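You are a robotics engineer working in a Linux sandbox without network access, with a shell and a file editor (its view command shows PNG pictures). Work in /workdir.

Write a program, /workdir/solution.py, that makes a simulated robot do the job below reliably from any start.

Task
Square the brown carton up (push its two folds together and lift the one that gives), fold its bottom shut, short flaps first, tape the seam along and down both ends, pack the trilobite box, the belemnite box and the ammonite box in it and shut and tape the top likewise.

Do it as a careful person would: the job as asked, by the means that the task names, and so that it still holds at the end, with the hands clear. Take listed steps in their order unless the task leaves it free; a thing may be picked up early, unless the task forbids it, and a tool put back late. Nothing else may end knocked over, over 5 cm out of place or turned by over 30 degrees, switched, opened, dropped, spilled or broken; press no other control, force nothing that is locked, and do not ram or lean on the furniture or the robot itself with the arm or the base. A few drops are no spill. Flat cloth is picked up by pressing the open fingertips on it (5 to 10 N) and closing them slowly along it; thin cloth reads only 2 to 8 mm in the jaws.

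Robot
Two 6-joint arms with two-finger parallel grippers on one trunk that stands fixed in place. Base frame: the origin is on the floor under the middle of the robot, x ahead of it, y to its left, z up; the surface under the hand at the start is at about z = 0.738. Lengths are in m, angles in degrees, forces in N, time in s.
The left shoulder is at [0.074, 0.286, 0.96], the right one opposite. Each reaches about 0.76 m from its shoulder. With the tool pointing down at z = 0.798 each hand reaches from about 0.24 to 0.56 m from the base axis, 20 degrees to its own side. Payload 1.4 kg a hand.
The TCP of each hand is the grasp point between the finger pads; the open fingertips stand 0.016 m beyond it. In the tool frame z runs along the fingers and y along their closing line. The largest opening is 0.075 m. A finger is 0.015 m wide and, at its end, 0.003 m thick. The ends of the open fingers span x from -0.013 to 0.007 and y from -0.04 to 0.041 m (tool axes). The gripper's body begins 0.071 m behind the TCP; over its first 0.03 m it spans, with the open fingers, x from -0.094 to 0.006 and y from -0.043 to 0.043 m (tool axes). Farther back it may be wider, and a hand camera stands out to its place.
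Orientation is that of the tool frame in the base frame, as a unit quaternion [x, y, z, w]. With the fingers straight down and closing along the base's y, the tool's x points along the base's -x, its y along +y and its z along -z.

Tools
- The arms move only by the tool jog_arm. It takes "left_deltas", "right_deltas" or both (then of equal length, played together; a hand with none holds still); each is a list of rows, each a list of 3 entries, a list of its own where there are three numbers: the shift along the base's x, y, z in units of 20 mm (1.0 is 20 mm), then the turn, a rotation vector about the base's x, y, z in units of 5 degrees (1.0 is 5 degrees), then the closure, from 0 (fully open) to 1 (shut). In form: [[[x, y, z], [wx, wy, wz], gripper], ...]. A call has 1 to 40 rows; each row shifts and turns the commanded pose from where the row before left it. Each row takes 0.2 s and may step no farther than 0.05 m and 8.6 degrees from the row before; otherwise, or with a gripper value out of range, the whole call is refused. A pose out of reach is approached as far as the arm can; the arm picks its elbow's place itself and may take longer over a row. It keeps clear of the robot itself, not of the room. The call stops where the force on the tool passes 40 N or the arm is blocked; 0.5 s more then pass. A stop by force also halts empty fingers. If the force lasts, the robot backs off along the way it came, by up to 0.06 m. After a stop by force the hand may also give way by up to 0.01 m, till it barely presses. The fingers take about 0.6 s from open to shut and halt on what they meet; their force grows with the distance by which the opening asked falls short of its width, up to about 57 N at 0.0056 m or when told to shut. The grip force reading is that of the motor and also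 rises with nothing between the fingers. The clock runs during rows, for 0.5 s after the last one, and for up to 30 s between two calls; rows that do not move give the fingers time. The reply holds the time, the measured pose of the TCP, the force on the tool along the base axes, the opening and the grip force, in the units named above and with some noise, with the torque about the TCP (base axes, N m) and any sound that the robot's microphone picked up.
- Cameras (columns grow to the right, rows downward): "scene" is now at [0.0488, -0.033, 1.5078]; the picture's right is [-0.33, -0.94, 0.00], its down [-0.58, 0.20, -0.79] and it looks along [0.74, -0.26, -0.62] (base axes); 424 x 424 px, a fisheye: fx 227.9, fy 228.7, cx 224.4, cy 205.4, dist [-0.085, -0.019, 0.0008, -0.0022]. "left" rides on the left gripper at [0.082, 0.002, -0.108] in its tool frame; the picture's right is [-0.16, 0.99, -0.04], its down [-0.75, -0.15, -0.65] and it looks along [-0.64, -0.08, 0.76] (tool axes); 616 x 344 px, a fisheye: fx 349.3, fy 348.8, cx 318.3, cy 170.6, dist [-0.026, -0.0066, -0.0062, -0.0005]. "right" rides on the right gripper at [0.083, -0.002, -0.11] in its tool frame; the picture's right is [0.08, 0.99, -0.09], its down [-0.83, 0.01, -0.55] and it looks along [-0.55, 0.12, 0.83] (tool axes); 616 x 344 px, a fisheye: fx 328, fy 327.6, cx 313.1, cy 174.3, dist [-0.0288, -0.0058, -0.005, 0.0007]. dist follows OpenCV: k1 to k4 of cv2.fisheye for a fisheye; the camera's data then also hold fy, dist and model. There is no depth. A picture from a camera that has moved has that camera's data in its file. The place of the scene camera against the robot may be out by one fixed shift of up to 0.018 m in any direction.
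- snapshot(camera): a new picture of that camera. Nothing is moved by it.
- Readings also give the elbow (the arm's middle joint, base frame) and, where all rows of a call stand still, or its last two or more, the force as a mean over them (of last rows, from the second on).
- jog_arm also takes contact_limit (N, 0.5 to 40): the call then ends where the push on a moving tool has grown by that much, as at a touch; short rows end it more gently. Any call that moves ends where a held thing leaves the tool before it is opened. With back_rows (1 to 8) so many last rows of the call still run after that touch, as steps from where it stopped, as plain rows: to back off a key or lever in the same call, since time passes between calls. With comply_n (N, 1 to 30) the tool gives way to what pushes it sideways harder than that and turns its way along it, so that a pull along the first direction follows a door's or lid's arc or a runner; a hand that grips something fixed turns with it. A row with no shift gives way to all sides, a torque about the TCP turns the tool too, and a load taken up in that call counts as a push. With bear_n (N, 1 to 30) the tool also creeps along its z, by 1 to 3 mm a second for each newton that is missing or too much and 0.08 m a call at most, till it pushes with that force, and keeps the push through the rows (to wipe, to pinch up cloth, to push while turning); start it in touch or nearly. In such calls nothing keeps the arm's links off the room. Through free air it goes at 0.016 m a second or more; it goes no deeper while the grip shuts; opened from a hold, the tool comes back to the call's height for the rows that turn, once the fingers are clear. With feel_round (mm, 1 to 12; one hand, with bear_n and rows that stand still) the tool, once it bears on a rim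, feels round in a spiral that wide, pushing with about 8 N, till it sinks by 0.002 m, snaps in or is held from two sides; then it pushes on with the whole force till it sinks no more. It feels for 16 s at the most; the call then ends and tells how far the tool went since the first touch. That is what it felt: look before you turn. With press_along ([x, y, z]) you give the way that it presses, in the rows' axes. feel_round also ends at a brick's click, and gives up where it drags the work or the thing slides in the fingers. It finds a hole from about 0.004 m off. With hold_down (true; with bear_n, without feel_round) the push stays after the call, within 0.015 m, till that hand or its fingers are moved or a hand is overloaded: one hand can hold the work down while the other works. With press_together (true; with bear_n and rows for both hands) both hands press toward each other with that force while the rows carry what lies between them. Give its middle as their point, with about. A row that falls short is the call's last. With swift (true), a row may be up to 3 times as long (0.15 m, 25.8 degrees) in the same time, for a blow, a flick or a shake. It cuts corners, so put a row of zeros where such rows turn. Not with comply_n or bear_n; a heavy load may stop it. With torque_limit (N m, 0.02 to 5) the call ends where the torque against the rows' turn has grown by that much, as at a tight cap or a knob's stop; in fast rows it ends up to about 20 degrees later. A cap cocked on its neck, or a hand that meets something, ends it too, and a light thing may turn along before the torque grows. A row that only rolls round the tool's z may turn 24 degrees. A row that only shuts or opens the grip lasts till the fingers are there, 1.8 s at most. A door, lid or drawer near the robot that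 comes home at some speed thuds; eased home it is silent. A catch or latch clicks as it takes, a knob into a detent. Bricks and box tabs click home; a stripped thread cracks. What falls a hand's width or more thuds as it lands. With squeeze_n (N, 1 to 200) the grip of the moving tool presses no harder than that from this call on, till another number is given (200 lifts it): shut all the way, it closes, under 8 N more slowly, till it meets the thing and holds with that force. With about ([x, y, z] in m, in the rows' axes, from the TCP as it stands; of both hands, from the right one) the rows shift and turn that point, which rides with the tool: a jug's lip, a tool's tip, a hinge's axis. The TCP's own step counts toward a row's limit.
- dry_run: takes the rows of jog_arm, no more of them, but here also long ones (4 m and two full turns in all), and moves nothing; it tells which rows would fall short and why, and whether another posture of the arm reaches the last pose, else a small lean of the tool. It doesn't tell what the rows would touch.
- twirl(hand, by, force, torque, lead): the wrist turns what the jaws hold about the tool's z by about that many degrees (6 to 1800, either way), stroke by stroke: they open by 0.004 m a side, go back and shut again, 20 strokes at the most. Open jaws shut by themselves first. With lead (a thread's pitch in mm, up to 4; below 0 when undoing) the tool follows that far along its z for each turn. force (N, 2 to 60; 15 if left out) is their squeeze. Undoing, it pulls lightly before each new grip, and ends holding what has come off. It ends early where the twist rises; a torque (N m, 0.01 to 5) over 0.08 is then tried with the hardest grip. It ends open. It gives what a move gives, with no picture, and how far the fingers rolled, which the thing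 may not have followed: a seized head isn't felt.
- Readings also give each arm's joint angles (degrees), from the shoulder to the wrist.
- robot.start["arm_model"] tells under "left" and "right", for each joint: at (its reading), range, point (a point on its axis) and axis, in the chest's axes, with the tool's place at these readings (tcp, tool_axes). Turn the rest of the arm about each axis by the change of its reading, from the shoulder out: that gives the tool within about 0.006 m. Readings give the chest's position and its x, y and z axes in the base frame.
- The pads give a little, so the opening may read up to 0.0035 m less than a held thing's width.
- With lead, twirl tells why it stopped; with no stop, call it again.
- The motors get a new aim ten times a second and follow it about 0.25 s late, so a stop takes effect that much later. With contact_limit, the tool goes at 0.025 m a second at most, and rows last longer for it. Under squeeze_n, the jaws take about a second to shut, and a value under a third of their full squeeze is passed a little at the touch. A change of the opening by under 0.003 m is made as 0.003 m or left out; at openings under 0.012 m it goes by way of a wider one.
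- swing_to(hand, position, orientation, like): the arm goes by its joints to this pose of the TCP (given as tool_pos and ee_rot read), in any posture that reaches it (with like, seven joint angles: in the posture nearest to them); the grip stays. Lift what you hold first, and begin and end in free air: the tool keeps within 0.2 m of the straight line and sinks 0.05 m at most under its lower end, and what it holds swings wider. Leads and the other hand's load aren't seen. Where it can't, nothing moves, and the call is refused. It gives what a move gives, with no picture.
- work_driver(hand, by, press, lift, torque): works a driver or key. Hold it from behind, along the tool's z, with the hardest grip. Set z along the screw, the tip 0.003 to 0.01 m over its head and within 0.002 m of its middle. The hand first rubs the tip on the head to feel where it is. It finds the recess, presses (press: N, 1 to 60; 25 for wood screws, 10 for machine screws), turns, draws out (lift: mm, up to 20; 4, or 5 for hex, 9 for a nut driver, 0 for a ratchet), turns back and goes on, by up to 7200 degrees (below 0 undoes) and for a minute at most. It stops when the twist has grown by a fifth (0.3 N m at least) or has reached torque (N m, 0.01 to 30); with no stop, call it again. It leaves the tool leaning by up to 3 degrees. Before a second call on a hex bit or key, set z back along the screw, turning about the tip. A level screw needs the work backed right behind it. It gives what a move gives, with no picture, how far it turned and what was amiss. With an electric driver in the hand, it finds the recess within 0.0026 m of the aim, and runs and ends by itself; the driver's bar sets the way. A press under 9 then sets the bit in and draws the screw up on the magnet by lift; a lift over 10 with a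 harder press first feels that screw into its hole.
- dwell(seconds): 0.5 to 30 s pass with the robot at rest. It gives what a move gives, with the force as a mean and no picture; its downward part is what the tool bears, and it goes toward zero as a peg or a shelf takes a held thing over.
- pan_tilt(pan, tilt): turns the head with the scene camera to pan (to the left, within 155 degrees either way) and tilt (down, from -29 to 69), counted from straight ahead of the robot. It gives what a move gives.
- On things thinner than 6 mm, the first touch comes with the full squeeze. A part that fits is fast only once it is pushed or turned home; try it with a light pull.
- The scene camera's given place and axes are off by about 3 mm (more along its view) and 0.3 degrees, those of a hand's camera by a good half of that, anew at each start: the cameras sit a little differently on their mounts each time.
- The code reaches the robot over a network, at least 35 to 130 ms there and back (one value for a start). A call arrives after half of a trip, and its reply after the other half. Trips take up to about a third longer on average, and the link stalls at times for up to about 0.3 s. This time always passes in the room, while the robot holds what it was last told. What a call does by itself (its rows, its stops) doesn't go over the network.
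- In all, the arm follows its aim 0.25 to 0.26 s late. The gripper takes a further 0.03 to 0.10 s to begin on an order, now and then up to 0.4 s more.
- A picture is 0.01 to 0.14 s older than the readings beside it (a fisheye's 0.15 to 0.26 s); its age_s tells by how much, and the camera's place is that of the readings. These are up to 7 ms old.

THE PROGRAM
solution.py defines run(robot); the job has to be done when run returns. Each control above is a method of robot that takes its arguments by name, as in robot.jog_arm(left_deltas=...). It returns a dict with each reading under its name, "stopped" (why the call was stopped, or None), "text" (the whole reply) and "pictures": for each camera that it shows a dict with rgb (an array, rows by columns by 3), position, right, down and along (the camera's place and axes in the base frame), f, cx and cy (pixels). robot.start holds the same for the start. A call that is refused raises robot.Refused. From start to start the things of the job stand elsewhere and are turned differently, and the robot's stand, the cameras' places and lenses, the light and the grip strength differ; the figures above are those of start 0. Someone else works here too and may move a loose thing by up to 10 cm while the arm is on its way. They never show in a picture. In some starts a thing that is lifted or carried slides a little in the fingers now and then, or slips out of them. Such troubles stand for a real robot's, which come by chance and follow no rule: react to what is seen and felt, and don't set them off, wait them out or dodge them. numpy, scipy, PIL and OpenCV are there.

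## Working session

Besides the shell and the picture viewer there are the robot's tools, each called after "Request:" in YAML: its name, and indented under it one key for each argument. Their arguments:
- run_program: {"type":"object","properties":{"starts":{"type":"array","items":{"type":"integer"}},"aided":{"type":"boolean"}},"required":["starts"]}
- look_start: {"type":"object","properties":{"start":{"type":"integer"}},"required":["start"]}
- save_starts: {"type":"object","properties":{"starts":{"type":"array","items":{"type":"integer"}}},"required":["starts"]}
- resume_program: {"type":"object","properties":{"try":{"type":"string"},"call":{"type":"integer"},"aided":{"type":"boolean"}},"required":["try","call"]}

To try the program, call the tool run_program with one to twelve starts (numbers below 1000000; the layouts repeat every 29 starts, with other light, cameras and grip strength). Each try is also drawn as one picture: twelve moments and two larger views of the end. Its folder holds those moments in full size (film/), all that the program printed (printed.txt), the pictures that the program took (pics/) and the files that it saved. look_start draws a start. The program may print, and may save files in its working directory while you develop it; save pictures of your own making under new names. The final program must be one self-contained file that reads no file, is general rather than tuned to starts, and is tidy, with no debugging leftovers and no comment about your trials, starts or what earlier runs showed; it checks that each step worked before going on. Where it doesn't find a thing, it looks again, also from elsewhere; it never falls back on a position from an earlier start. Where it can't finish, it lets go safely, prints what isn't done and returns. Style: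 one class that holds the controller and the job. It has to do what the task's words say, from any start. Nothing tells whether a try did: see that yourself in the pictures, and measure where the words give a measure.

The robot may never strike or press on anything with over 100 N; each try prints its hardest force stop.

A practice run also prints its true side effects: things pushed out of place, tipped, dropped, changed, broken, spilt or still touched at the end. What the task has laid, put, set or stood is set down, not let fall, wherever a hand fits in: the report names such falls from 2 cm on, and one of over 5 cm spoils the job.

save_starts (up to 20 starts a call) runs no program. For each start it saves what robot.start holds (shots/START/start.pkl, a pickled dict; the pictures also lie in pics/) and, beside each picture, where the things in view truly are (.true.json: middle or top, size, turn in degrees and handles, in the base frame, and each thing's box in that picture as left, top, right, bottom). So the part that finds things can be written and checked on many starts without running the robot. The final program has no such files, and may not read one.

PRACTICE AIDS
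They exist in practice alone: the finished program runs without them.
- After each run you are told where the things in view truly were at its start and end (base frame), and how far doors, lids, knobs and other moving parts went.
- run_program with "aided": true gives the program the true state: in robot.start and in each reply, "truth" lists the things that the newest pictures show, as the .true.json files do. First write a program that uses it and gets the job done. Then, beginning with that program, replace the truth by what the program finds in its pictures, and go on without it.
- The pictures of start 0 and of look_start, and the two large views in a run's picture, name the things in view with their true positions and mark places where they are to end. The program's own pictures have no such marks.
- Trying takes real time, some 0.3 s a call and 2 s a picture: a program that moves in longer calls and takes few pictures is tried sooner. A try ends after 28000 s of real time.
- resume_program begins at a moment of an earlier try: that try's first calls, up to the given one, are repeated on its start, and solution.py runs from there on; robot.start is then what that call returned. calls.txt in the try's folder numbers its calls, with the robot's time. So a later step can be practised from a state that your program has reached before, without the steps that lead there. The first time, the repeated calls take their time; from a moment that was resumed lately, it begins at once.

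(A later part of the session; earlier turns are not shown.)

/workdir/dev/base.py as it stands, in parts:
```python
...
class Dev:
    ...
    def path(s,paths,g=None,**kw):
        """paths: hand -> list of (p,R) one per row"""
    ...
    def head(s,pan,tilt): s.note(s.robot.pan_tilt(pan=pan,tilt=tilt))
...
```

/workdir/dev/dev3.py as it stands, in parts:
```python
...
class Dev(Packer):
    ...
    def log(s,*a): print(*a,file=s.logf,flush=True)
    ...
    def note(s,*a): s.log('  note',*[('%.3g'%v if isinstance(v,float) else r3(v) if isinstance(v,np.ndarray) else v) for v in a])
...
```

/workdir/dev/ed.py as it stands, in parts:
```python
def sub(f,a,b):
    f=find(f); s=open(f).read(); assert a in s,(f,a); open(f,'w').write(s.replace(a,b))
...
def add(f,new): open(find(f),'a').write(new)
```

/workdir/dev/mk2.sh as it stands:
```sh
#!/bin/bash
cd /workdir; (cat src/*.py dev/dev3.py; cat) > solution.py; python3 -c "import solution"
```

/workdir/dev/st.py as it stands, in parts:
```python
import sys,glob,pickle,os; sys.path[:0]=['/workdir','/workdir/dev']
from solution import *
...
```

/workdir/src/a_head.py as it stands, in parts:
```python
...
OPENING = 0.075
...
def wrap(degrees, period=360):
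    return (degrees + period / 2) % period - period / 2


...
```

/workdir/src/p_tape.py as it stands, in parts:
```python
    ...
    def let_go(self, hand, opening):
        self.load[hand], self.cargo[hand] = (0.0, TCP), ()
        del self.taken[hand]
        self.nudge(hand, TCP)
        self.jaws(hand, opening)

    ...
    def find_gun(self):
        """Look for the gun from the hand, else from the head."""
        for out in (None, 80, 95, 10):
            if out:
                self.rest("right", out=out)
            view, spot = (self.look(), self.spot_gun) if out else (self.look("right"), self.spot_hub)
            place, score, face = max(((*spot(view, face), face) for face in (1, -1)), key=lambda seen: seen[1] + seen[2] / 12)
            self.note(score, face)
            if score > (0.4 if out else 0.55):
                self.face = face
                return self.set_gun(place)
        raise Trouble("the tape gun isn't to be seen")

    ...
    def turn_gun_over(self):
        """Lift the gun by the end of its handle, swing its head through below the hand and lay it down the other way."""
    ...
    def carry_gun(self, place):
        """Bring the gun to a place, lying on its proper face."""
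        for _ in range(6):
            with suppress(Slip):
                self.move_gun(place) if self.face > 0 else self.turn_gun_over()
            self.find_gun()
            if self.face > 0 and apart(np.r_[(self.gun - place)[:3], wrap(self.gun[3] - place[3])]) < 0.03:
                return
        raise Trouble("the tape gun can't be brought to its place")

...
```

```bash
cd /workdir && cat src/m_motion.py && cat dev/dev3.py dev/body_full.py dev/t_hub.py
```

```text
class Trouble(Exception):
    """A step could not be done."""


class Slip(Trouble):
    """A thing has slipped out of the fingers."""


class Packer:
    def __init__(self, robot):
        self.robot = robot
        self.reading = robot.start
        self.offset = {hand: np.zeros(6) for hand in SIDE}
        self.shift = {hand: np.zeros(3) for hand in SIDE}
        self.load = {hand: (0.0, TCP) for hand in SIDE}
        self.closure = {hand: 0.0 for hand in SIDE}
        self.cargo = {hand: () for hand in SIDE}
        self.bracket = {hand: np.zeros(3) for hand in SIDE}
        self.obstacles = {"stand": BODY}
        self.sight, self.table, self.brown, self.light = np.zeros(3), 0.74, 0.35, 0.6
        self.form = Form("flat", UPENDED, (0, 0, 0, 0), 0.0)
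        self.carton = self.gun = self.green = self.felt = self.backdrop = None
        self.spot = self.parking = self.gun_home = None
        self.face, self.boxes, self.taken = 1, {}, {}
        self.sent, self.goal, self.slack, self.aim = {}, {}, {}, {}
        for hand in SIDE:
            self.resync(hand)

    # ------------------------------------------------------------------ motion

    def call(self, name, **arguments):
        reply = getattr(self.robot, name)(**arguments)
        if "left_tool_pos" in reply:
            self.reading = reply
        return reply

    def joints(self, hand):
        return np.delete(np.array(self.reading[hand + "_joint angles"], float), 2)

    def width(self, hand):
        return self.reading[hand + "_grip_width"]

    def torques(self, hand, q, push=TCP, point=TIP):
        """Joint torques from the arm's own weight, and from its load and its push at a point of the tool."""
        p, axes, points, hinges = forward(hand, q)
        centres = np.array([points[1:3].mean(0), points[2:4].mean(0), points[4], points[4] + 0.035 * axes[:, 2],
                            p + axes @ [-0.04, 0, -0.09]])
        weights = np.triu(np.ones((6, 6)))[:, 1:] * [12.8, 9.8, 4.4, 3.4, 7.4]
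        own = np.cross(weights @ centres - weights.sum(1)[:, None] * points, -Z)
        weight, centre = self.load[hand]
        outer = np.cross(p + axes @ centre - points, -weight * Z) - np.cross(p + axes @ point - points, push)
        return (own * hinges).sum(1), (outer * hinges).sum(1)

    def true_pose(self, hand, q):
        p, axes = forward(hand, q + self.offset[hand] + FLEX * sum(self.torques(hand, q)))[:2]
        return p + self.shift[hand], axes

    def pose(self, hand, point=TCP):
        """Where a point of the tool truly is, and the tool's axes."""
        p, axes = self.true_pose(hand, self.joints(hand))
        return p + axes @ point, axes

    def aimed(self, hand, point=TCP):
        p, axes = self.aim[hand][:2]
        return p + axes @ point, axes

    def resync(self, hand):
        self.sent[hand] = np.array(self.reading[hand + "_tool_pos"]), from_quaternion(self.reading[hand + "_ee_rot"])
        self.goal[hand], self.slack[hand] = self.joints(hand), np.zeros(6)
        self.aim[hand] = (*self.pose(hand), np.zeros(3), TIP)

    def recover(self, hand):
        """After a stop the commanded pose isn't known: command the pose in which the hand is."""
        self.resync(hand)
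        try:
            self.call("swing_to", hand=hand, position=list(self.reading[hand + "_tool_pos"]),
                      orientation=list(self.reading[hand + "_ee_rot"]), like=list(self.reading[hand + "_joint angles"]))
        except self.robot.Refused:
            pass

    def margin(self, hand, p, axes, point=TCP):
        """Degrees left to the nearest joint limit in these poses."""
        return joint_margin(inverse(hand, p - axes @ point - self.shift[hand], axes) - self.offset[hand])

    def balls(self, hand, p, axes, opening):
        centres, radii = arm_balls(hand, p - self.shift[hand], axes, opening, self.cargo[hand])
        return centres + self.shift[hand], radii

    def gaps(self, hand, p, axes, opening=0.0, other=False, touch=(), **instead):
        """Room between the arm in these poses and the obstacles, of which the fingertips may touch some, and the other arm."""
        centres, radii = self.balls(hand, p, axes, opening)
        worth = np.clip(0.12 / np.linalg.norm(centres - (p + axes @ TIP)[..., None, :], axis=-1), 1, 3)
        room = {}
        for name, boxes in {**self.obstacles, **instead}.items():
            if boxes:
                gaps = (np.min([box_distance(centres, box) for box in boxes], 0) - radii) * worth
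                room[name] = gaps[..., 8 * (name in touch):].min(-1)
        if other:
            theirs, sizes = self.balls(MATE[hand], *other[:2], self.width(MATE[hand]))
            apart = (centres ** 2).sum(-1)[..., None] - 2 * centres @ theirs.T + (theirs ** 2).sum(-1)
            room["arm"] = (np.sqrt(np.abs(apart)) - radii[:, None] - sizes).min((-1, -2))
        return room

    def ease(self, hand, p, axes, point=TIP, touch=("table", "carton"), **more):
        """How comfortable poses are: below 0 they can't be taken, at 1 there is room to spare."""
        p = p - axes @ point
        axes = np.broadcast_to(axes, p.shape + (3,))
        ease = np.minimum(self.margin(hand, p, axes) / 15, 1)
        able = ease > -0.5
        if able.any():
            room = np.min(list(self.gaps(hand, p[able], axes[able], touch=touch, **more).values()), 0)
            ease[able] = np.minimum(ease[able], room / 0.025)
        ease[~able] -= 5
        return ease

    def stance(self, hand, positions, liked, point=TIP, **more):
        """The tool axes, near those that are liked, in which all these positions are easiest; and that ease."""
        ease = self.ease(hand, np.array(positions)[:, None], TILTS @ liked, point, **more).min(0)
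        best = np.argmax(np.minimum(ease, 0.25 + ease / 4) - TILTED / 70)
        return TILTS[best] @ liked, ease[best]

    def reachable(self, hand, p, axes, point):
        """The axes, tilted no more than need be, with which a point of the tool gets to a position."""
        for _ in range(25):
            if self.margin(hand, p, axes, point) > 1.5:
                break
            axes = least(NUDGES @ axes, -self.margin(hand, p, NUDGES @ axes, point))
        return axes

    def wanted_joints(self, hand, aim):
        """The readings that belong to an aim, and how far the motors give under its forces."""
        q = inverse(hand, aim[0] - self.shift[hand], aim[1])
        own, outer = self.torques(hand, q, *aim[2:])
        return q - self.offset[hand] - FLEX * (own + outer), COMPLIANCE * outer

    def bows(self, hand, *ends):
        """Ever wider ways between two poses, by evenly turning joints, as positions and axes."""
        t, top = np.linspace(0, np.pi, 25)[:, None], max(p[2] for p, _ in ends)
        for level, rise, back in BOWS:
            lifted = [np.r_[p[:2], max(p[2], top + level)] for p, _ in ends]
            q0, q1 = (inverse(hand, p - self.shift[hand], end[1]) for p, end in zip(lifted, ends))
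            plain, turns = map(np.array, zip(*[forward(hand, q)[:2] for q in q0 + (q1 - q0) * (1 - np.cos(t)) / 2]))
            bow = plain + self.shift[hand] + np.sin(t) * (rise * Z + back * unit((shoulder(hand) - plain) * [1, 1, 0]))
            path = np.vstack([np.linspace(ends[0][0], bow[0], 5, False), bow, np.linspace(bow[-1], ends[1][0], 6)[1:]])
            turns = np.vstack([[ends[0][1]] * 5, turns, [ends[1][1]] * 5])
            yaw, bend = (inverse(hand, path - self.shift[hand], turns) - self.offset[hand]).T[[0, 3]]
            relief = np.minimum(0.7 * lack(np.max([*bend[[0, -1]], JOINT_HIGH[3] - 10]), bend), 40)
            yield path, rot("z", SIDE[hand] * yaw) @ rot("y", -relief) @ rot("z", -SIDE[hand] * yaw) @ turns

    def route(self, hand, p, axes, other):
        """Aims that lead to a pose in a bow that clears the obstacles."""
        opening, options = max(self.width(hand), (1 - self.closure[hand]) * OPENING), []
        for path, turns in self.bows(hand, self.aim[hand][:2], (p, axes)):
            room = np.array([*self.gaps(hand, path, turns, opening, other).values(), self.margin(hand, path, turns) / 200])
            wanted = np.min([room[:, end, None] + np.linalg.norm(path - path[end], axis=1) / 8 for end in (0, -1)], 0)
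            options.append(((np.minimum(wanted, 0.035) - room).max() + len(options) / 4000, path, turns))
            if options[-1][0] < 0.008:
                break
        _, path, turns = min(options, key=lambda option: option[0])
        q = inverse(hand, path - self.shift[hand], turns)
        spins = [np.linalg.norm(turn_of(b @ a.T)) for a, b in zip(turns, turns[1:])]
        rows = np.max([np.linalg.norm(np.diff(path, axis=0), axis=1) * 175, spins, np.abs(np.diff(q, axis=0)).max(1)], 0)
        rows = np.r_[0, np.cumsum(rows + 1e-6)] / (5 if self.load[hand][0] else 6.7)
        t = np.linspace(0, 1, int(rows[-1]) + 3)[1:]
        q = np.transpose([np.interp((t - np.sin(2 * np.pi * t) / 25) * rows[-1], rows, joint) for joint in q.T])
        return [(p + self.shift[hand], axes, TCP, TIP) for p, axes in (forward(hand, row)[:2] for row in q)]

    def command(self, hand, aim):
        """The pose to send for an aim: past it by what the joints give and by their friction."""
        q, give = self.wanted_joints(hand, aim)
        goal = q - give / max(1, np.abs(give).max() / 21)
        change = goal - self.goal[hand]
        self.slack[hand] += np.minimum(np.abs(change) / 0.25, 1) * (np.sign(change) * FRICTION - self.slack[hand])
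        self.goal[hand], self.aim[hand] = goal, aim
        return forward(hand, np.clip(goal + self.slack[hand], JOINT_LOW, JOINT_HIGH))[:2]

    def play(self, paths, **options):
        """Run the hands' aims together; False if the robot stopped short."""
        rows = {hand: [] for hand in paths}
        for i in range(max(map(len, paths.values()))):
            steps = {}
            for hand, path in paths.items():
                p, axes = self.command(hand, path[min(i, len(path) - 1)])
                steps[hand] = (p - self.sent[hand][0]) / 0.02, turn_of(axes @ self.sent[hand][1].T) / 5
                self.sent[hand] = p, axes
            parts = int(max(max(np.linalg.norm(d) / 2.45, np.linalg.norm(w) / 1.69) for d, w in steps.values())) + 1
            for hand, (d, w) in steps.items():
                rows[hand] += [[(d / parts).tolist(), (w / parts).tolist(), float(self.closure[hand])]] * parts
        for i in range(0, len(rows[hand]), 40):
            reply = self.call("jog_arm", **{hand + "_deltas": rows[hand][i:i + 40] for hand in paths}, **options)
            short = SIDE if reply["stopped"] else paths if any("out of reach" in key for key in reply) else ()
            pressing = {hand: [self.aim[hand]] for hand in short if hand not in paths and self.aim[hand][2].any()}
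            for hand in short:
                self.recover(hand)
            if pressing:
                self.play(pressing)
            for hand, (name, width, _) in self.taken.items():
                if self.width(hand) < 0.6 * width or "left the tool" in str(reply["stopped"]):
                    self.let_go(hand, OPENING)
                    raise Slip(f"the {name} slips out of the fingers")
            if short:
                return False
        return True

    def sweep(self, stops, point=TIP, step=0.03, turn=6.0, **options):
        """Lead a point of each hand's tool straight through its (position, axes[, push]) stops, the hands in step."""
        paths = {hand: [self.aim[hand]] for hand in stops}
        for together in zip(*stops.values()):
            starts = [(p + axes @ point, axes, push) for p, axes, push, _ in (path[-1] for path in paths.values())]
            legs = np.array([[stop[0] - p, turn_of(stop[1] @ axes.T), (stop[2] if len(stop) > 2 else TCP) - push]
                             for stop, (p, axes, push) in zip(together, starts)])
            count = int((np.linalg.norm(legs, axis=-1) / [step, turn, 3]).max() - 1e-6) + 1
            for t in np.arange(1, count + 1) / count:
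                for hand, (p, axes, push), (shift, spin, more) in zip(paths, starts, legs * t):
                    axes = self.reachable(hand, p + shift, turn_by(spin) @ axes, point)
                    paths[hand].append((p + shift - axes @ point, axes, push + more, point))
        return self.play({hand: path[1:] for hand, path in paths.items()}, **options)

    def move(self, hand, *stops, **options):
        return self.sweep({hand: stops}, **options)

    def nudge(self, hand, by, push=TCP, point=TIP, **options):
        p, axes = self.aimed(hand, point)
        return self.move(hand, (p + by, axes, push), point=point, **options)

    def travel(self, goals, point=TIP):
        """Take a point of each hand's tool through free air to a position, with these axes."""
        goals = {hand: (p, self.reachable(hand, p, axes, point)) for hand, (p, axes) in goals.items()}
        for _ in range(2):
            paths = {hand: self.route(hand, p - axes @ point, axes, len(goals) == 1 and self.aim[MATE[hand]])
                     for hand, (p, axes) in goals.items()}
            if self.play(paths):
                return
            for hand in goals:
                self.nudge(hand, 0.04 * Z)
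        raise Trouble("the arm's way is blocked")

    def rest(self, *hands, out=35):
        """Take hands to the side, out of the scene camera's way."""
        self.travel({hand: (shoulder(hand) + rot("z", -out * SIDE[hand]) @ [0.27, 0, 0.03],
                            rot("z", -out * SIDE[hand]) @ rot("y", -15) @ DOWN) for hand in hands})

    def jaws(self, hand, opening, **options):
        self.closure[hand] = float(np.clip(1 - opening / OPENING, 0, 1))
        self.play({hand: [self.aim[hand]]}, **options)

    def miss(self, hand, point=TIP):
        return self.pose(hand, point)[0] - self.aimed(hand, point)[0]

    def settle(self, *hands, point=TIP, within=0.0015, tries=3):
        """Work off what friction leaves between aim and pose, in free air."""
        for _ in range(tries):
            late = [hand for hand in hands if np.linalg.norm(self.miss(hand, point)) > within]
            if not late:
                return
            for hand in late:
                error = self.wanted_joints(hand, self.aim[hand])[0] - self.joints(hand)
                slack = self.slack[hand]
                onward = np.where(error * slack > 0, slack + error * [1, 1, 1, 0.6, 0.6, 0.6], np.sign(error) * FRICTION * 0.8)
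                self.slack[hand] = np.where(np.abs(error) > [0.1, 0.1, 0.12, 0.2, 0.2, 0.4], np.clip(onward, -3, 3), slack)
            self.play({hand: [self.aim[hand]] for hand in late})



import pickle, glob, time, sys
A=np.array
def r3(v,n=3): return str(np.round(np.asarray(v,float),n).tolist()).replace('.0,',',').replace('.0]',']').replace(', ',',').replace('-0,','0,').replace('-0]','0]')
def mm(p): p=A(p,float); return r3(np.r_[p[:3]*1e3,p[3:]],0).replace(',nan','')
class Dev(Packer):
    SKIP=('robot','reading','logf','recf')
    def __init__(s,robot,run=None,n=None):
        s.n=0; s.truth={}; s.extra=''
        super().__init__(robot)
        if run: s.__dict__.update(pickle.load(open(glob.glob(f'/workdir/runs/{run}*/st/{n}.pkl')[0],'rb')))
        s.form=Form(*s.form); s.obstacles['stand']=BODY; s.logf=open('log.txt','w'); import os; os.makedirs('st',exist_ok=True)
        for t in robot.start.get('truth') or []: s.truth[t['name']]=dict(t,n=s.n)
    def log(s,*a): print(*a,file=s.logf,flush=True)
    def peek(s,camera='scene'): s.call('snapshot',camera=camera)
    def note(s,*a): s.log('  note',*[('%.3g'%v if isinstance(v,float) else r3(v) if isinstance(v,np.ndarray) else v) for v in a])
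    def track(s,*a,**k):
        old=s.carton; r=super().track(*a,**k); t=s.true_carton() if s.truth else None
        s.log('  seen',mm(s.carton[:2]),'%.0f'%s.carton[3],'moved %.0f'%(r*1e3),'sk%.0f'%s.form.skew*int(abs(s.form.skew)>4.5),'q%.2f'%s.q,'' if t is None else 'err'+mm((s.carton-t[:4])[:2])+'%.0f'%wrap(s.carton[3]-t[3],180)); return r
    def match(s,*a):
        r=super().match(*a); s.q=r[2]; return r
    def go(s,first=0,last=99):
        try:
            for i,(name,f) in list(enumerate(s.steps()))[first:last+1]:
                s.log('==',i,name,'call',s.n); s.began=s.n; f()
                if i!=1: s.peek()
            s.log('== DONE')
        except (Trouble,s.robot.Refused) as e: s.log('TROUBLE',e)
        except Exception as e:
            import traceback; s.log('TROUBLE crash',traceback.format_exc()[-500:].replace('\n',' '))
    def force(s,h,point=None):
        q=s.joints(h); point=s.aim[h][3] if point is None else point; t0=s.torques(h,q,TCP,point)[1]
        J=np.transpose([s.torques(h,q,e,point)[1]-t0 for e in np.eye(3)])*COMPLIANCE[:,None]
        return np.linalg.lstsq(J,q-s.goal[h]-COMPLIANCE*t0,rcond=None)[0]
    def where(s):
        f=sys._getframe(2); o=[]
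        while f:
            if f.f_code.co_name not in('sweep','move','nudge','<lambda>','<listcomp>','call','play','look','run','<module>','wrapped') and 'self' in f.f_locals and f.f_locals['self'] is s: o.append(f.f_code.co_name)
            f=f.f_back
        return '<'.join(o[:2])
    def call(s,name,**a):
        r=super().call(name,**a); s.n+=1
        for t in r.get('truth') or []: s.truth[t['name']]=dict(t,n=s.n)
        if name=='snapshot':
            st={k:v for k,v in s.__dict__.items() if k not in s.SKIP}; st['form']=tuple(s.form)
            if name=='snapshot':
                c=a['camera']; d=r['pictures'][c]; st['shot']=(c,d,{k:v for k,v in s.reading.items() if k not in('pictures','text','truth')},s.where())
                cv2.imwrite(f'v{s.n:03d}_{c}.png',d['rgb'][...,::-1]); s.log('  #',s.n,c,s.change())
            pickle.dump(st,open(f'st/{s.n}.pkl','wb'))
        if name=='swing_to': s.log('  SWING',s.n,a['hand'],r.get('stopped'))
        if name=='jog_arm':
            ex=' '.join(k[:24]+':'+str(v)[:60] for k,v in r.items() if not k.startswith(('left_','right_','chest','head','left joints','right joints')) and k not in('t','text','truth','pictures','stopped') and v and 'so far' not in k and 'stopped' not in k)
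            s.extra=ex
            if r['stopped']: s.log('  STOP',r['stopped'][10:130],r.get('heard') or '')
        return r
    def play(s,paths,**o):
        aims={h:p[-1] for h,p in paths.items()}; warn={}
        for h,p in paths.items():
            P,R=A([a[0] for a in p]),A([a[1] for a in p]); m=s.margin(h,P,R).min()
            if m<0: warn[h[0]+':MARGIN']=round(m)
            for k,g in s.gaps(h,P,R,max(s.width(h)*bool(s.load[h][0]),(1-s.closure[h])*.075),len(paths)==1 and s.aim[MATE[h]],('table','carton','gun')).items():
                if g.min()<0 and (k!='carton' or 'travel' in s.where()): warn[h[0]+':'+k]=round(g.min()*1e3)
        ok=super().play(paths,**o)
        if warn: s.extra+=' NEAR '+str(warn)
        s.log(s.n,f"t{s.reading['t']:.0f}",s.where(),' | '.join(f"{h[0]} {mm(s.pose(h,a[3])[0])} e{mm(s.pose(h,a[3])[0]-a[0]-a[1]@a[3])}{' F'+r3(s.force(h),0) if np.any(a[2]) else ''} w{s.width(h)*1e3:.0f} q{r3(s.joints(h),0)}" for h,a in aims.items()),s.extra+s.change())
        return ok
    def true_carton(s):
        T=s.truth; n=max(t.get('n',0) for t in T.values()); c=T['brown carton']; F={k[13:]:A(t['centre']) for k,t in T.items() if t.get('n',0)==n and k.startswith('brown') and 'centre' in t}
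        P=[(F[a]+F[b])/2 for a,b in(('','back wall'),('left wall','right wall'),*[(f'{i} {e} flap',f'{j} {e} flap') for e in('top','bottom') for i,j in(('left','right'),('front','back'))]) if a in F and b in F]
        return np.r_[P[0] if P else [np.nan]*3,[wrap(c['yaw']+90),c['tilt']] if '' in F else [np.nan]*2]
    def change(s):
        T=s.truth
        if 'brown carton' not in T: return ''
        now={'C':mm(s.true_carton()),**{''.join(w[0] for w in k.split()[2:]):'%.0f'%(t['now']+1e-3) for k,t in T.items() if 'now' in t and 'back wall' not in k and 'right wall' not in k}}
        now.update({k.split()[-1][:3] if 'box' not in k else k[:3]:mm(np.r_[t['centre'],t.get('yaw',0),t.get('tilt',0)]) for k,t in T.items() if 'brown' not in k and 'centre' in t})
        now={k:v.replace('-0','0') for k,v in now.items()}; old=getattr(s,'shown',now); s.shown=now
        return ''.join(f' {k}={v}' for k,v in now.items() if old.get(k,v)!=v)
def traced(*names):
    def short(v):
        if isinstance(v,tuple) and len(v)==4 and isinstance(v[2],list): v=(v[0],v[1],v[2][0],v[3])
        if isinstance(v,dict): return '{'+' '.join(f'{k[:4]}:{short(x)}' for k,x in v.items())+'}' if 'rgb' not in v else 'view'
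        if isinstance(v,np.ndarray): return mm(v) if v.ndim==1 and len(v)>2 else 'z'+r3(v[:,2],2)+'x'+r3(v[:,0],2) if v.shape==(3,3) else r3(v) if v.size<3 else '..'
        if isinstance(v,(tuple,list)): return '('+' '.join(map(short,v[:6]))+')'
        return '%.3g'%v if isinstance(v,(float,np.floating)) else str(v)[:12]
    for name in names:
        def make(name):
            def wrapped(s,*a,**k):
                t=time.process_time(); r=getattr(Packer,name)(s,*a,**k); t=time.process_time()-t
                s.log('!',name,short(r),'%.1fs'%t if t>.5 else ''); return r
            return wrapped
        setattr(Dev,name,make(name))
traced('lay_strip','plan_box','plan_stand','plan_long','plan_short','is_open','prise','choose_spot','flat_place')
def run(robot):
    Dev(robot).go()
from shots import *
E=[];G=[]
for cam,f,L in(('right','spot_hub',E),('scene','spot_gun',G)):
  for D,n,st in shots('find_gun',cam):
    d=load(D,n); v=view(d,st); t=st['truth']['red tape gun']; g=np.r_[t['centre'][:2],d.table,t['yaw']]; p,s=getattr(d,f)(v)
    e=np.r_[((at(p,-.05,-.0175,0)-at(g,-.05,-.0175,0))@rot('z',g[3]))[:2]*1e3,wrap(p[3]-g[3]),s]; L.append(e)
    if s<.65 or np.abs(e[:3]).max()>7: print(D[-4:],n,cam,r3(e,1),r3(apart(g-d.gun)))
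for L in(E,G): print(len(L),r3(np.median(L,0),2),r3(np.std(L,0),2))
```

```bash
cd /workdir && cat dev/ed.py dev/re dev/py dev/sum dev/lr; cat > /tmp/e.py <<'EOF'
import sys; sys.path.insert(0,'/workdir/dev')
from ed import *
sub('p_','''            place, score, face = max(((*spot(view, face), face) for face in (1, -1)), key=lambda seen: seen[1] + seen[2] / 12)
            self.note(score, face)
''','''            seen = [(*spot(view, face), face) for face in ((1, -1) if "gun" in self.fallen else (1,))]
            place, score, face = max(seen, key=lambda guess: guess[1] + guess[2] * (0.02 if out else 0.34))
            self.note(*[guess[1] for guess in seen], face)
''')
sub('p_','''"""Look for the gun from the hand, else from the head."""''','''"""Look for the gun from the hand, else from the head. After a fall it may lie on either face."""''')
sub('p_','''wrap(self.gun[3] - place[3])]) < 0.03:
                return
''','''wrap(self.gun[3] - place[3])]) < 0.03:
                return self.fallen.discard("gun")
''')
sub('m_','''self.face, self.boxes, self.taken = 1, {}, {}''','''self.face, self.boxes, self.taken, self.fallen = 1, {}, {}, set()''')
sub('m_','''                    self.let_go(hand, OPENING)
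''','''                    self.let_go(hand, OPENING)
                    self.fallen.add(name)
''')
EOF
python3 /tmp/e.py; dev/mk2.sh <<'EOF'
def run(robot):
    s=Dev(robot,'081_start2035',136); s.fallen={'gun'}
    try:
        s.find_gun()
        if s.face>0: s.turn_gun_over(); s.find_gun()
        s.carry_gun(s.parking)
    except Trouble as e: s.log('TROUBLE',e)
EOF
```

```text
def sub(f,a,b):
    f=find(f); s=open(f).read(); assert a in s,(f,a); open(f,'w').write(s.replace(a,b))
def between(f,a,b,new):
    f=find(f); s=open(f).read(); i=s.index(a); j=s.index(b,i+1) if b else len(s); open(f,'w').write(s[:i]+new+s[j:])
def find(f):
    import glob; return f if '/' in f else glob.glob(f'/workdir/src/{f}*')[0]
def add(f,new): open(find(f),'a').write(new)
#!/bin/bash
cd /workdir; sed -n '/^traced(/,$p' solution.py > /tmp/body.py && dev/mk2.sh < /tmp/body.py
#!/bin/bash
cd /workdir; PYTHONPATH=$PYTHONPATH:/workdir/dev OMP_NUM_THREADS=1 OPENBLAS_NUM_THREADS=1 python3 "$@"
#!/usr/bin/env python3
"""sum [n | run numbers] : a few lines for each of the last n runs"""
import sys,glob,re,collections,numpy as np
R=sorted(glob.glob('/workdir/runs/*_start*')); a=sys.argv[1:] or ['1']
R=R[-int(a[0]):] if len(a[0])<3 else [r for r in R if r.split('/')[-1][:3] in a]
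for D in R:
    try: L=open(D+'/log.txt').read().splitlines()
    except OSError: print(D[14:],open(D+'/printed.txt').read()[-300:]); continue
    step='';out=[];E=[];marks=[];n=0;near={};c=collections.Counter();t=0
    for l in L:
        m=re.match(r'(\d+) t(\d+) (\S+)',l)
        if m: n,t,w=int(m[1]),m[2],m[3]
        if l.startswith('=='): step=l.split()[1]; marks.append(l.split()[-1])
        m=re.search(r'seen.*moved (\d+).*q(\S+) ?(err\[(-?\d+),(-?\d+)\](\S+))?',l)
        if m:
            if m[3] and (m[6]!='nan' or int(step)>2): E.append((int(m[4]),int(m[5])))
            if float(m[2])<.6 or int(m[1])>25 or m[3] and (m[6]!='nan' or int(step)>2) and np.hypot(*E[-1])>13: out.append(f'{n}:seen mv{m[1]} q{m[2]} {m[3] or ""}')
        if 'STOP' in l: out.append(f'{n}:{w} '+l[l.index('STOP'):][:70])
        if 'out of reach' in l: out.append(f'{n}:{w} reach')
        if 'thud' in l: out.append(f'{n}:thud')
        if l.startswith('TROUBLE'): out.append(l[-260:])
        if l.startswith('!') and l.split()[2:3]==['False']: c[step+l.split()[1]+'F']+=1
        if l.startswith('! lay_strip'): c['strips']+=1
        if l.startswith('! plan_box'): c['picks']+=1
        if l.startswith('! plan_stand'): c['stands']+=1
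        if l.startswith('! plan_short'): c['shorts']+=1
        if l.startswith('! plan_long'): c['longs']+=1
        if 'travel<flank' in l: c['flanks']+=1
        if l.startswith('  note [') and 'is_taped' in w:
            v=eval(l[7:]); out.append('tape%d/%.2f'%(len(v),min(v+[9])))
        for k,v in re.findall(r"'(\w:[^']*)': (-\d+)",l):
            if int(v)<-8 and 'pick_up' not in w and not('put_down' in w and 'board' in k): near[w.split('<')[-1][:7]+k[:5]]=v
    norm=dict(strips=4,stands=2,shorts=4,longs=4)
    print(D[14:],f'L{int(D.split("start")[1])%29} t{t}','['+' '.join(marks[2:])+']','err',np.median(E,0) if E else '',*[f'{k}={v}' for k,v in c.items() if norm.get(k)!=v],*[k+v for k,v in near.items()])
    if out: print('    '+'; '.join(out if len(out)<14 else out[:11]+['...']+out[-2:]))
#!/bin/bash
# lr RUN from to : log lines of these calls
awk -v a=$2 -v b=$3 '/^[0-9]+ t/{n=$1} n>=a&&n<=b' $(ls -d /workdir/runs/*$1* | tail -n 1)/log.txt | sed -E "s/ w0//g; s/sweep<//; s/<(fold_flaps|lay_strip|shove|pack|square_up)//; s/ (ftf|btf|ltf|rtf)=-?[0-4]\b//g; s/ +/ /g; ${Q:-s/ q\[[^]]*\]//g}" | grep -vE "^ # [0-9]* (scene|left|right) *$|${4:-settle}" | cut -c1-${W:-180}
```

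Request:
resume_program:
  try: "081_start2035"
  call: 136
  aided: true

```text
start 2035: the program ran to its end; ended at 470 s after 91 calls; force stops 0; side effects: polish cloth was pushed out of place; loan back bottom is still touched; loan front bottom is still touched; picture: runs/087_start2035/film.png
truly, at the start (base frame, m): brown carton middle [0.332, -0.206, 0.745], turned -66.0 degrees; trilobite box middle [0.439, 0.026, 0.77], turned -91.0 degrees; brown carton inside top [0.296, -0.222, 0.817], turned -66.0 degrees; belemnite box middle [0.358, 0.02, 0.77], turned 78.0 degrees; ammonite box middle [0.263, 0.024, 0.77], turned -103.0 degrees; loan board middle [0.35, 0.023, 0.75], turned -97.0 degrees; brown carton left bottom flap middle [0.249, -0.211, 0.751], turned to 0.0 degrees (shut 90.0, open 0.0); brown carton front bottom flap middle [0.258, -0.24, 0.745], turned to 0.0 degrees (shut 90.0, open 0.0); brown carton left wall middle [0.319, -0.179, 0.751], turned to 2.0 degrees (shut 90.0, open 0.0); brown carton back bottom flap middle [0.316, -0.367, 0.754], turned to 0.0 degrees (shut 90.0, open 0.0); brown carton left top flap middle [0.39, -0.146, 0.751], turned to 0.0 degrees (shut 90.0, open 0.0); brown carton back wall middle [0.39, -0.333, 0.754], turned to 178.0 degrees (shut 90.0, open 0.0); brown carton front top flap middle [0.406, -0.172, 0.745], turned to 0.0 degrees (shut 90.0, open 0.0); brown carton back top flap middle [0.464, -0.3, 0.754], turned to 0.0 degrees (shut 90.0, open 0.0); carton leaflet middle [0.653, -0.329, 0.876], turned -87.0 degrees; red tape gun middle [0.294, -0.609, 0.772], turned 6.0 degrees
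truly, at the end (base frame, m): brown carton middle [0.349, -0.196, 0.86], turned -91.0 degrees; trilobite box middle [0.439, 0.026, 0.77], turned -91.0 degrees; brown carton inside top [0.421, -0.197, 0.899], turned -91.0 degrees; belemnite box middle [0.358, 0.02, 0.77], turned 78.0 degrees; ammonite box middle [0.263, 0.024, 0.77], turned -103.0 degrees; brown carton left bottom flap middle [0.421, -0.134, 0.902], turned to 89.2 degrees (shut 90.0, open 0.0); brown carton back bottom flap middle [0.461, -0.204, 0.921], turned to 64.8 degrees (shut 90.0, open 0.0); brown carton front bottom flap middle [0.384, -0.196, 0.915], turned to 74.8 degrees (shut 90.0, open 0.0); brown carton left wall middle [0.423, -0.098, 0.86], turned to 87.2 degrees (shut 90.0, open 0.0); brown carton back wall middle [0.493, -0.205, 0.86], turned to 92.8 degrees (shut 90.0, open 0.0); brown carton right bottom flap middle [0.421, -0.266, 0.902], turned to 89.0 degrees (shut 90.0, open 0.0); brown carton left top flap middle [0.423, -0.099, 0.782], turned to 1.2 degrees (shut 90.0, open 0.0); brown carton right wall middle [0.419, -0.302, 0.86], turned to 87.2 degrees (shut 90.0, open 0.0); brown carton back top flap middle [0.492, -0.205, 0.778], turned to 1.4 degrees (shut 90.0, open 0.0); brown carton front top flap middle [0.35, -0.196, 0.778], turned to 0.4 degrees (shut 90.0, open 0.0); brown carton right top flap middle [0.419, -0.302, 0.782], turned to 0.3 degrees (shut 90.0, open 0.0)
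truly, parts that move: brown carton left bottom flap turns from 90 (shut) to 0 (open) degrees: 0 at the start, 0 to 89.3 on the way, 89.2 at the end; brown carton front bottom flap turns from 90 (shut) to 0 (open) degrees: 0 at the start, 0 to 77.3 on the way, 74.8 at the end; brown carton left wall turns from 90 (shut) to 0 (open) degrees: 2 at the start, 2 to 87.2 on the way, 87.2 at the end; brown carton back bottom flap turns from 90 (shut) to 0 (open) degrees: 0 at the start, 0 to 67.6 on the way, 64.8 at the end; brown carton left top flap turns from 90 (shut) to 0 (open) degrees: 0 at the start, 0 to 1.2 on the way, 1.2 at the end; brown carton back wall turns from 90 (shut) to 0 (open) degrees: 178 at the start, 92.8 to 178 on the way, 92.8 at the end; brown carton front top flap turns from 90 (shut) to 0 (open) degrees: 0 at the start, 0 to 0.4 on the way, 0.4 at the end; brown carton back top flap turns from 90 (shut) to 0 (open) degrees: 0 at the start, 0 to 1.9 on the way, 1.4 at the end
```

```bash
cd /workdir && W=150 dev/lr 087 0 999 'settle|let_go|jaws' | head -90
```

```text
 # 138 right C=[422,-200,860,-1,90] fbf=77 lw=87 bbf=68 rbf=89
 note 0.0 0.0 1
139 t280 travel<rest r [109,-568,987] e[2,-2,-3] w75 bbf=67
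 note 0.982906 0.9147807 1
141 t287 travel<hover r [493,-652,844] e[0,6,2] w68 gun=[485,-595,772,78,0]
 note 0.92365927 0.81367767 1
144 t291 take_gun<move_gun r [485,-664,771] e[-2,0,4] w68 NEAR {'r:gun': -8}
148 t295 take_gun<move_gun r [489,-656,784] e[-2,4,-8] w22 gun=[489,-594,805,72,7]
150 t307 travel<put_down r [485,-642,808] e[-2,-3,17] w22 NEAR {'r:table': -24} gun=[436,-676,814,-162,20]
151 t309 put_down<put_gun r [486,-647,805] e[-2,-6,38] w22 NEAR {'r:table': -64} fbf=76 gun=[438,-677,801,-163,15]
154 t312 put_down<put_gun r [491,-646,851] e[4,-7,11] w66 
 note 0.9344608 0.8054148 1
157 t321 turn_gun_over r [526,-621,772] e[-3,1,0] w66 
162 t338 turn_gun_over r [287,-709,788] e[6,-4,16] w22 gun=[197,-759,785,-161,6]
 SWING 165 right None
166 t342 turn_gun_over r [298,-703,860] e[1,2,1] w66 
 note -0.074078634 0.97631633 -1
169 t346 travel<hover r [289,-702,843] e[4,4,1] w66 
 note -0.14695671 0.969797 -1
172 t350 take_gun<move_gun r [282,-704,768] e[1,2,1] w66 
175 t353 take_gun<move_gun r [300,-697,788] e[14,7,-4] w22 gun=[215,-749,793,-158,8]
176 t356 travel<put_down r [504,-626,785] e[3,19,-5] w22 NEAR {'r:table': -63, 'r:leaflet': -18} C=[421,-200,860,-1,90] gun=[516,-719,828,-96,11]
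177 t359 put_down<put_gun r [503,-628,764] e[1,16,-3] w22 NEAR {'r:table': -70, 'r:leaflet': -24} gun=[515,-723,782,-95,8]
180 t362 put_down<put_gun r [507,-645,839] e[6,0,-2] w66 fbf=75
 note 0.25999558 0.9322896 1
183 t370 travel<rest r [106,-566,991] e[-1,0,1] w66 
 note 0.88171124 0.7501339 1
185 t377 turn_gun_over<carry_gun r [504,-629,773] e[1,1,1] w66 
 SWING 191 right None
191 t396 turn_gun_over<carry_gun r [469,-729,927] e[-20,162,155] w22 right hand out of reach,:row 30 (row 30: joint 5 at its end (1 is at the shoulder
194 t400 turn_gun_over<carry_gun r [484,-720,1013] e[2,-2,1] w66 
 note 0.0 0.0 1
197 t407 travel<rest r [106,-565,990] e[-1,1,0] w66 
 note 0.80339956 0.6321858 1
199 t413 travel<hover r [489,-691,842] e[2,4,1] w66 gun=[460,-745,789,-127,90]
 note 0.32394004 0.93360627 1
202 t420 travel<rest r [105,-564,991] e[-2,2,1] w66 
 note 0.79479337 0.63391805 1
204 t426 travel<hover r [491,-691,842] e[3,2,1] w66 
 note 0.33387166 0.9380448 1
207 t433 travel<rest r [105,-567,992] e[-2,-1,2] w66 
 note 0.80218875 0.6364329 1
209 t439 travel<hover r [494,-689,844] e[7,3,3] w66 
 note 0.33387166 0.9347441 1
212 t446 travel<rest r [106,-564,991] e[-1,2,1] w66 
 note 0.80636287 0.633443 1
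214 t452 travel<hover r [489,-719,845] e[6,-3,4] w66 
 note 0.28345597 0.97376883 -1
217 t456 take_gun<move_gun r [493,-699,769] e[1,2,2] w66 
222 t462 pick_up<take_gun r [503,-706,832] e[7,-4,1] w66 
223 t463 travel<hover r [496,-699,834] e[-1,3,-7] w66 
 note 0.33170047 0.92668116 1
226 t470 travel<rest r [107,-564,990] e[0,2,0] w66 
 note 0.8008431 0.6288319 1
TROUBLE the tape gun can't be picked up
```

View /workdir/runs/087_start2035/film.png

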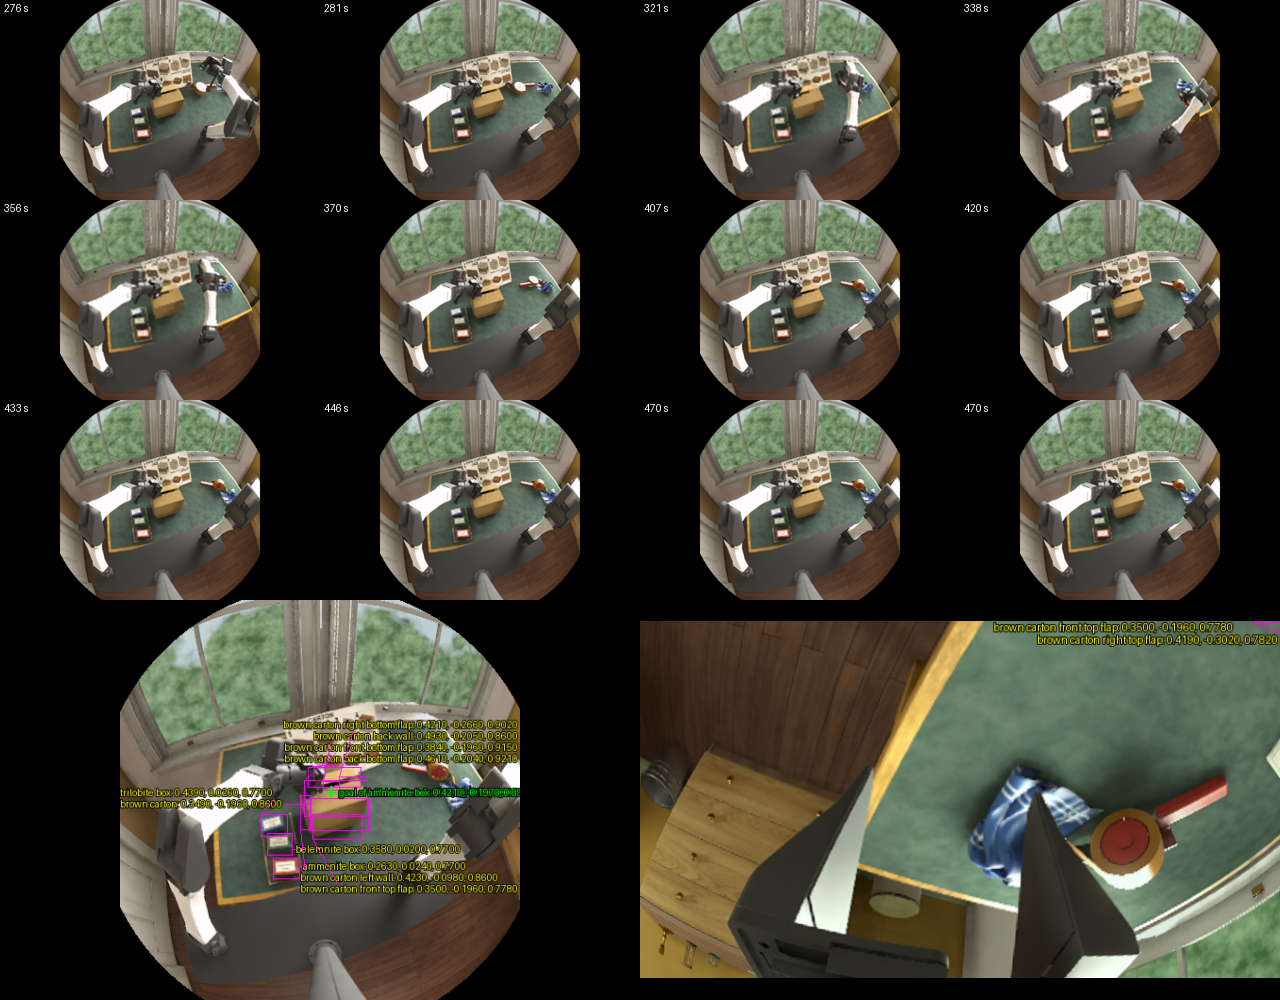

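```bash
cd /workdir && ls runs/087_start2035/*.png | head -30 | xargs -n1 basename | tr '\n' ' '; python3 -c "
import cv2,numpy as np
D='runs/087_start2035/'
I=[cv2.resize(cv2.imread(D+f'v{n}_right.png'),None,fx=.65,fy=.65) for n in (156,168,182,201)]
cv2.imwrite('/tmp/a.png',np.vstack([np.hstack(I[:2]),np.hstack(I[2:])]))"; grep -n -A12 "^GUN_HEIGHT\|^ROLL" src/b_shapes.py | head -40
```

```text
film.png v138_right.png v140_scene.png v143_right.png v156_right.png v168_right.png v171_right.png v182_right.png v184_scene.png v196_right.png v198_scene.png v201_right.png v203_scene.png v206_right.png v208_scene.png v211_right.png v213_scene.png v216_right.png v225_right.png v227_scene.png 9:GUN_HEIGHT, GUN_WEIGHT = 0.029, 4.5
10-HANDLE, ROLL, ROLLER = np.array([[-0.092, -0.0175, 0], [0.034, 0.0075, 0], [0.141, -0.05, 0]])
11-GUN = [(HANDLE, np.eye(3), np.array([0.062, 0.011, 0.016])), (ROLLER, np.eye(3), np.array([0.011, 0.011, 0.027]))] + [
12-    (ROLL, rot("z", turn), np.array([0.052, 0.0215, 0.025])) for turn in (0, 45, 90, 135)]
13-RED_PARTS = [(HANDLE, np.eye(3), np.array([0.062, 0.01, 0.016]))] + [
14-    (ROLL + 0.026 * Z, rot("z", turn), np.array([0.0365, 0.0098, 0.0002])) for turn in range(0, 180, 30)]
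15-GUN_BALLS = np.array([[x, -0.0175, 0, 0.017] for x in (-0.138, -0.11, -0.08, -0.05)]
16-                     + [[0.034 + x, 0.0075 + y, 0, 0.028] for x in (-0.024, 0.024) for y in (-0.024, 0.024)]
17-                     + [[0.14, y, z, 0.014] for y in (-0.05, -0.025) for z in (-0.014, 0.014)])
18-LEAFLET = [(np.array([0.1, 0, 0.095]), rot("y", 18), np.array([0.065, 0.21, 0.15]))]
19-BOARD = [(0.007 * Z, np.eye(3), np.array([0.062, 0.14, 0.007]))]
20-TABLE = [(np.array([0.65, -0.2, -0.05]), np.eye(3), np.array([0.5, 1, 0.05]))]
21-# A box's place is the middle of its lid.
```

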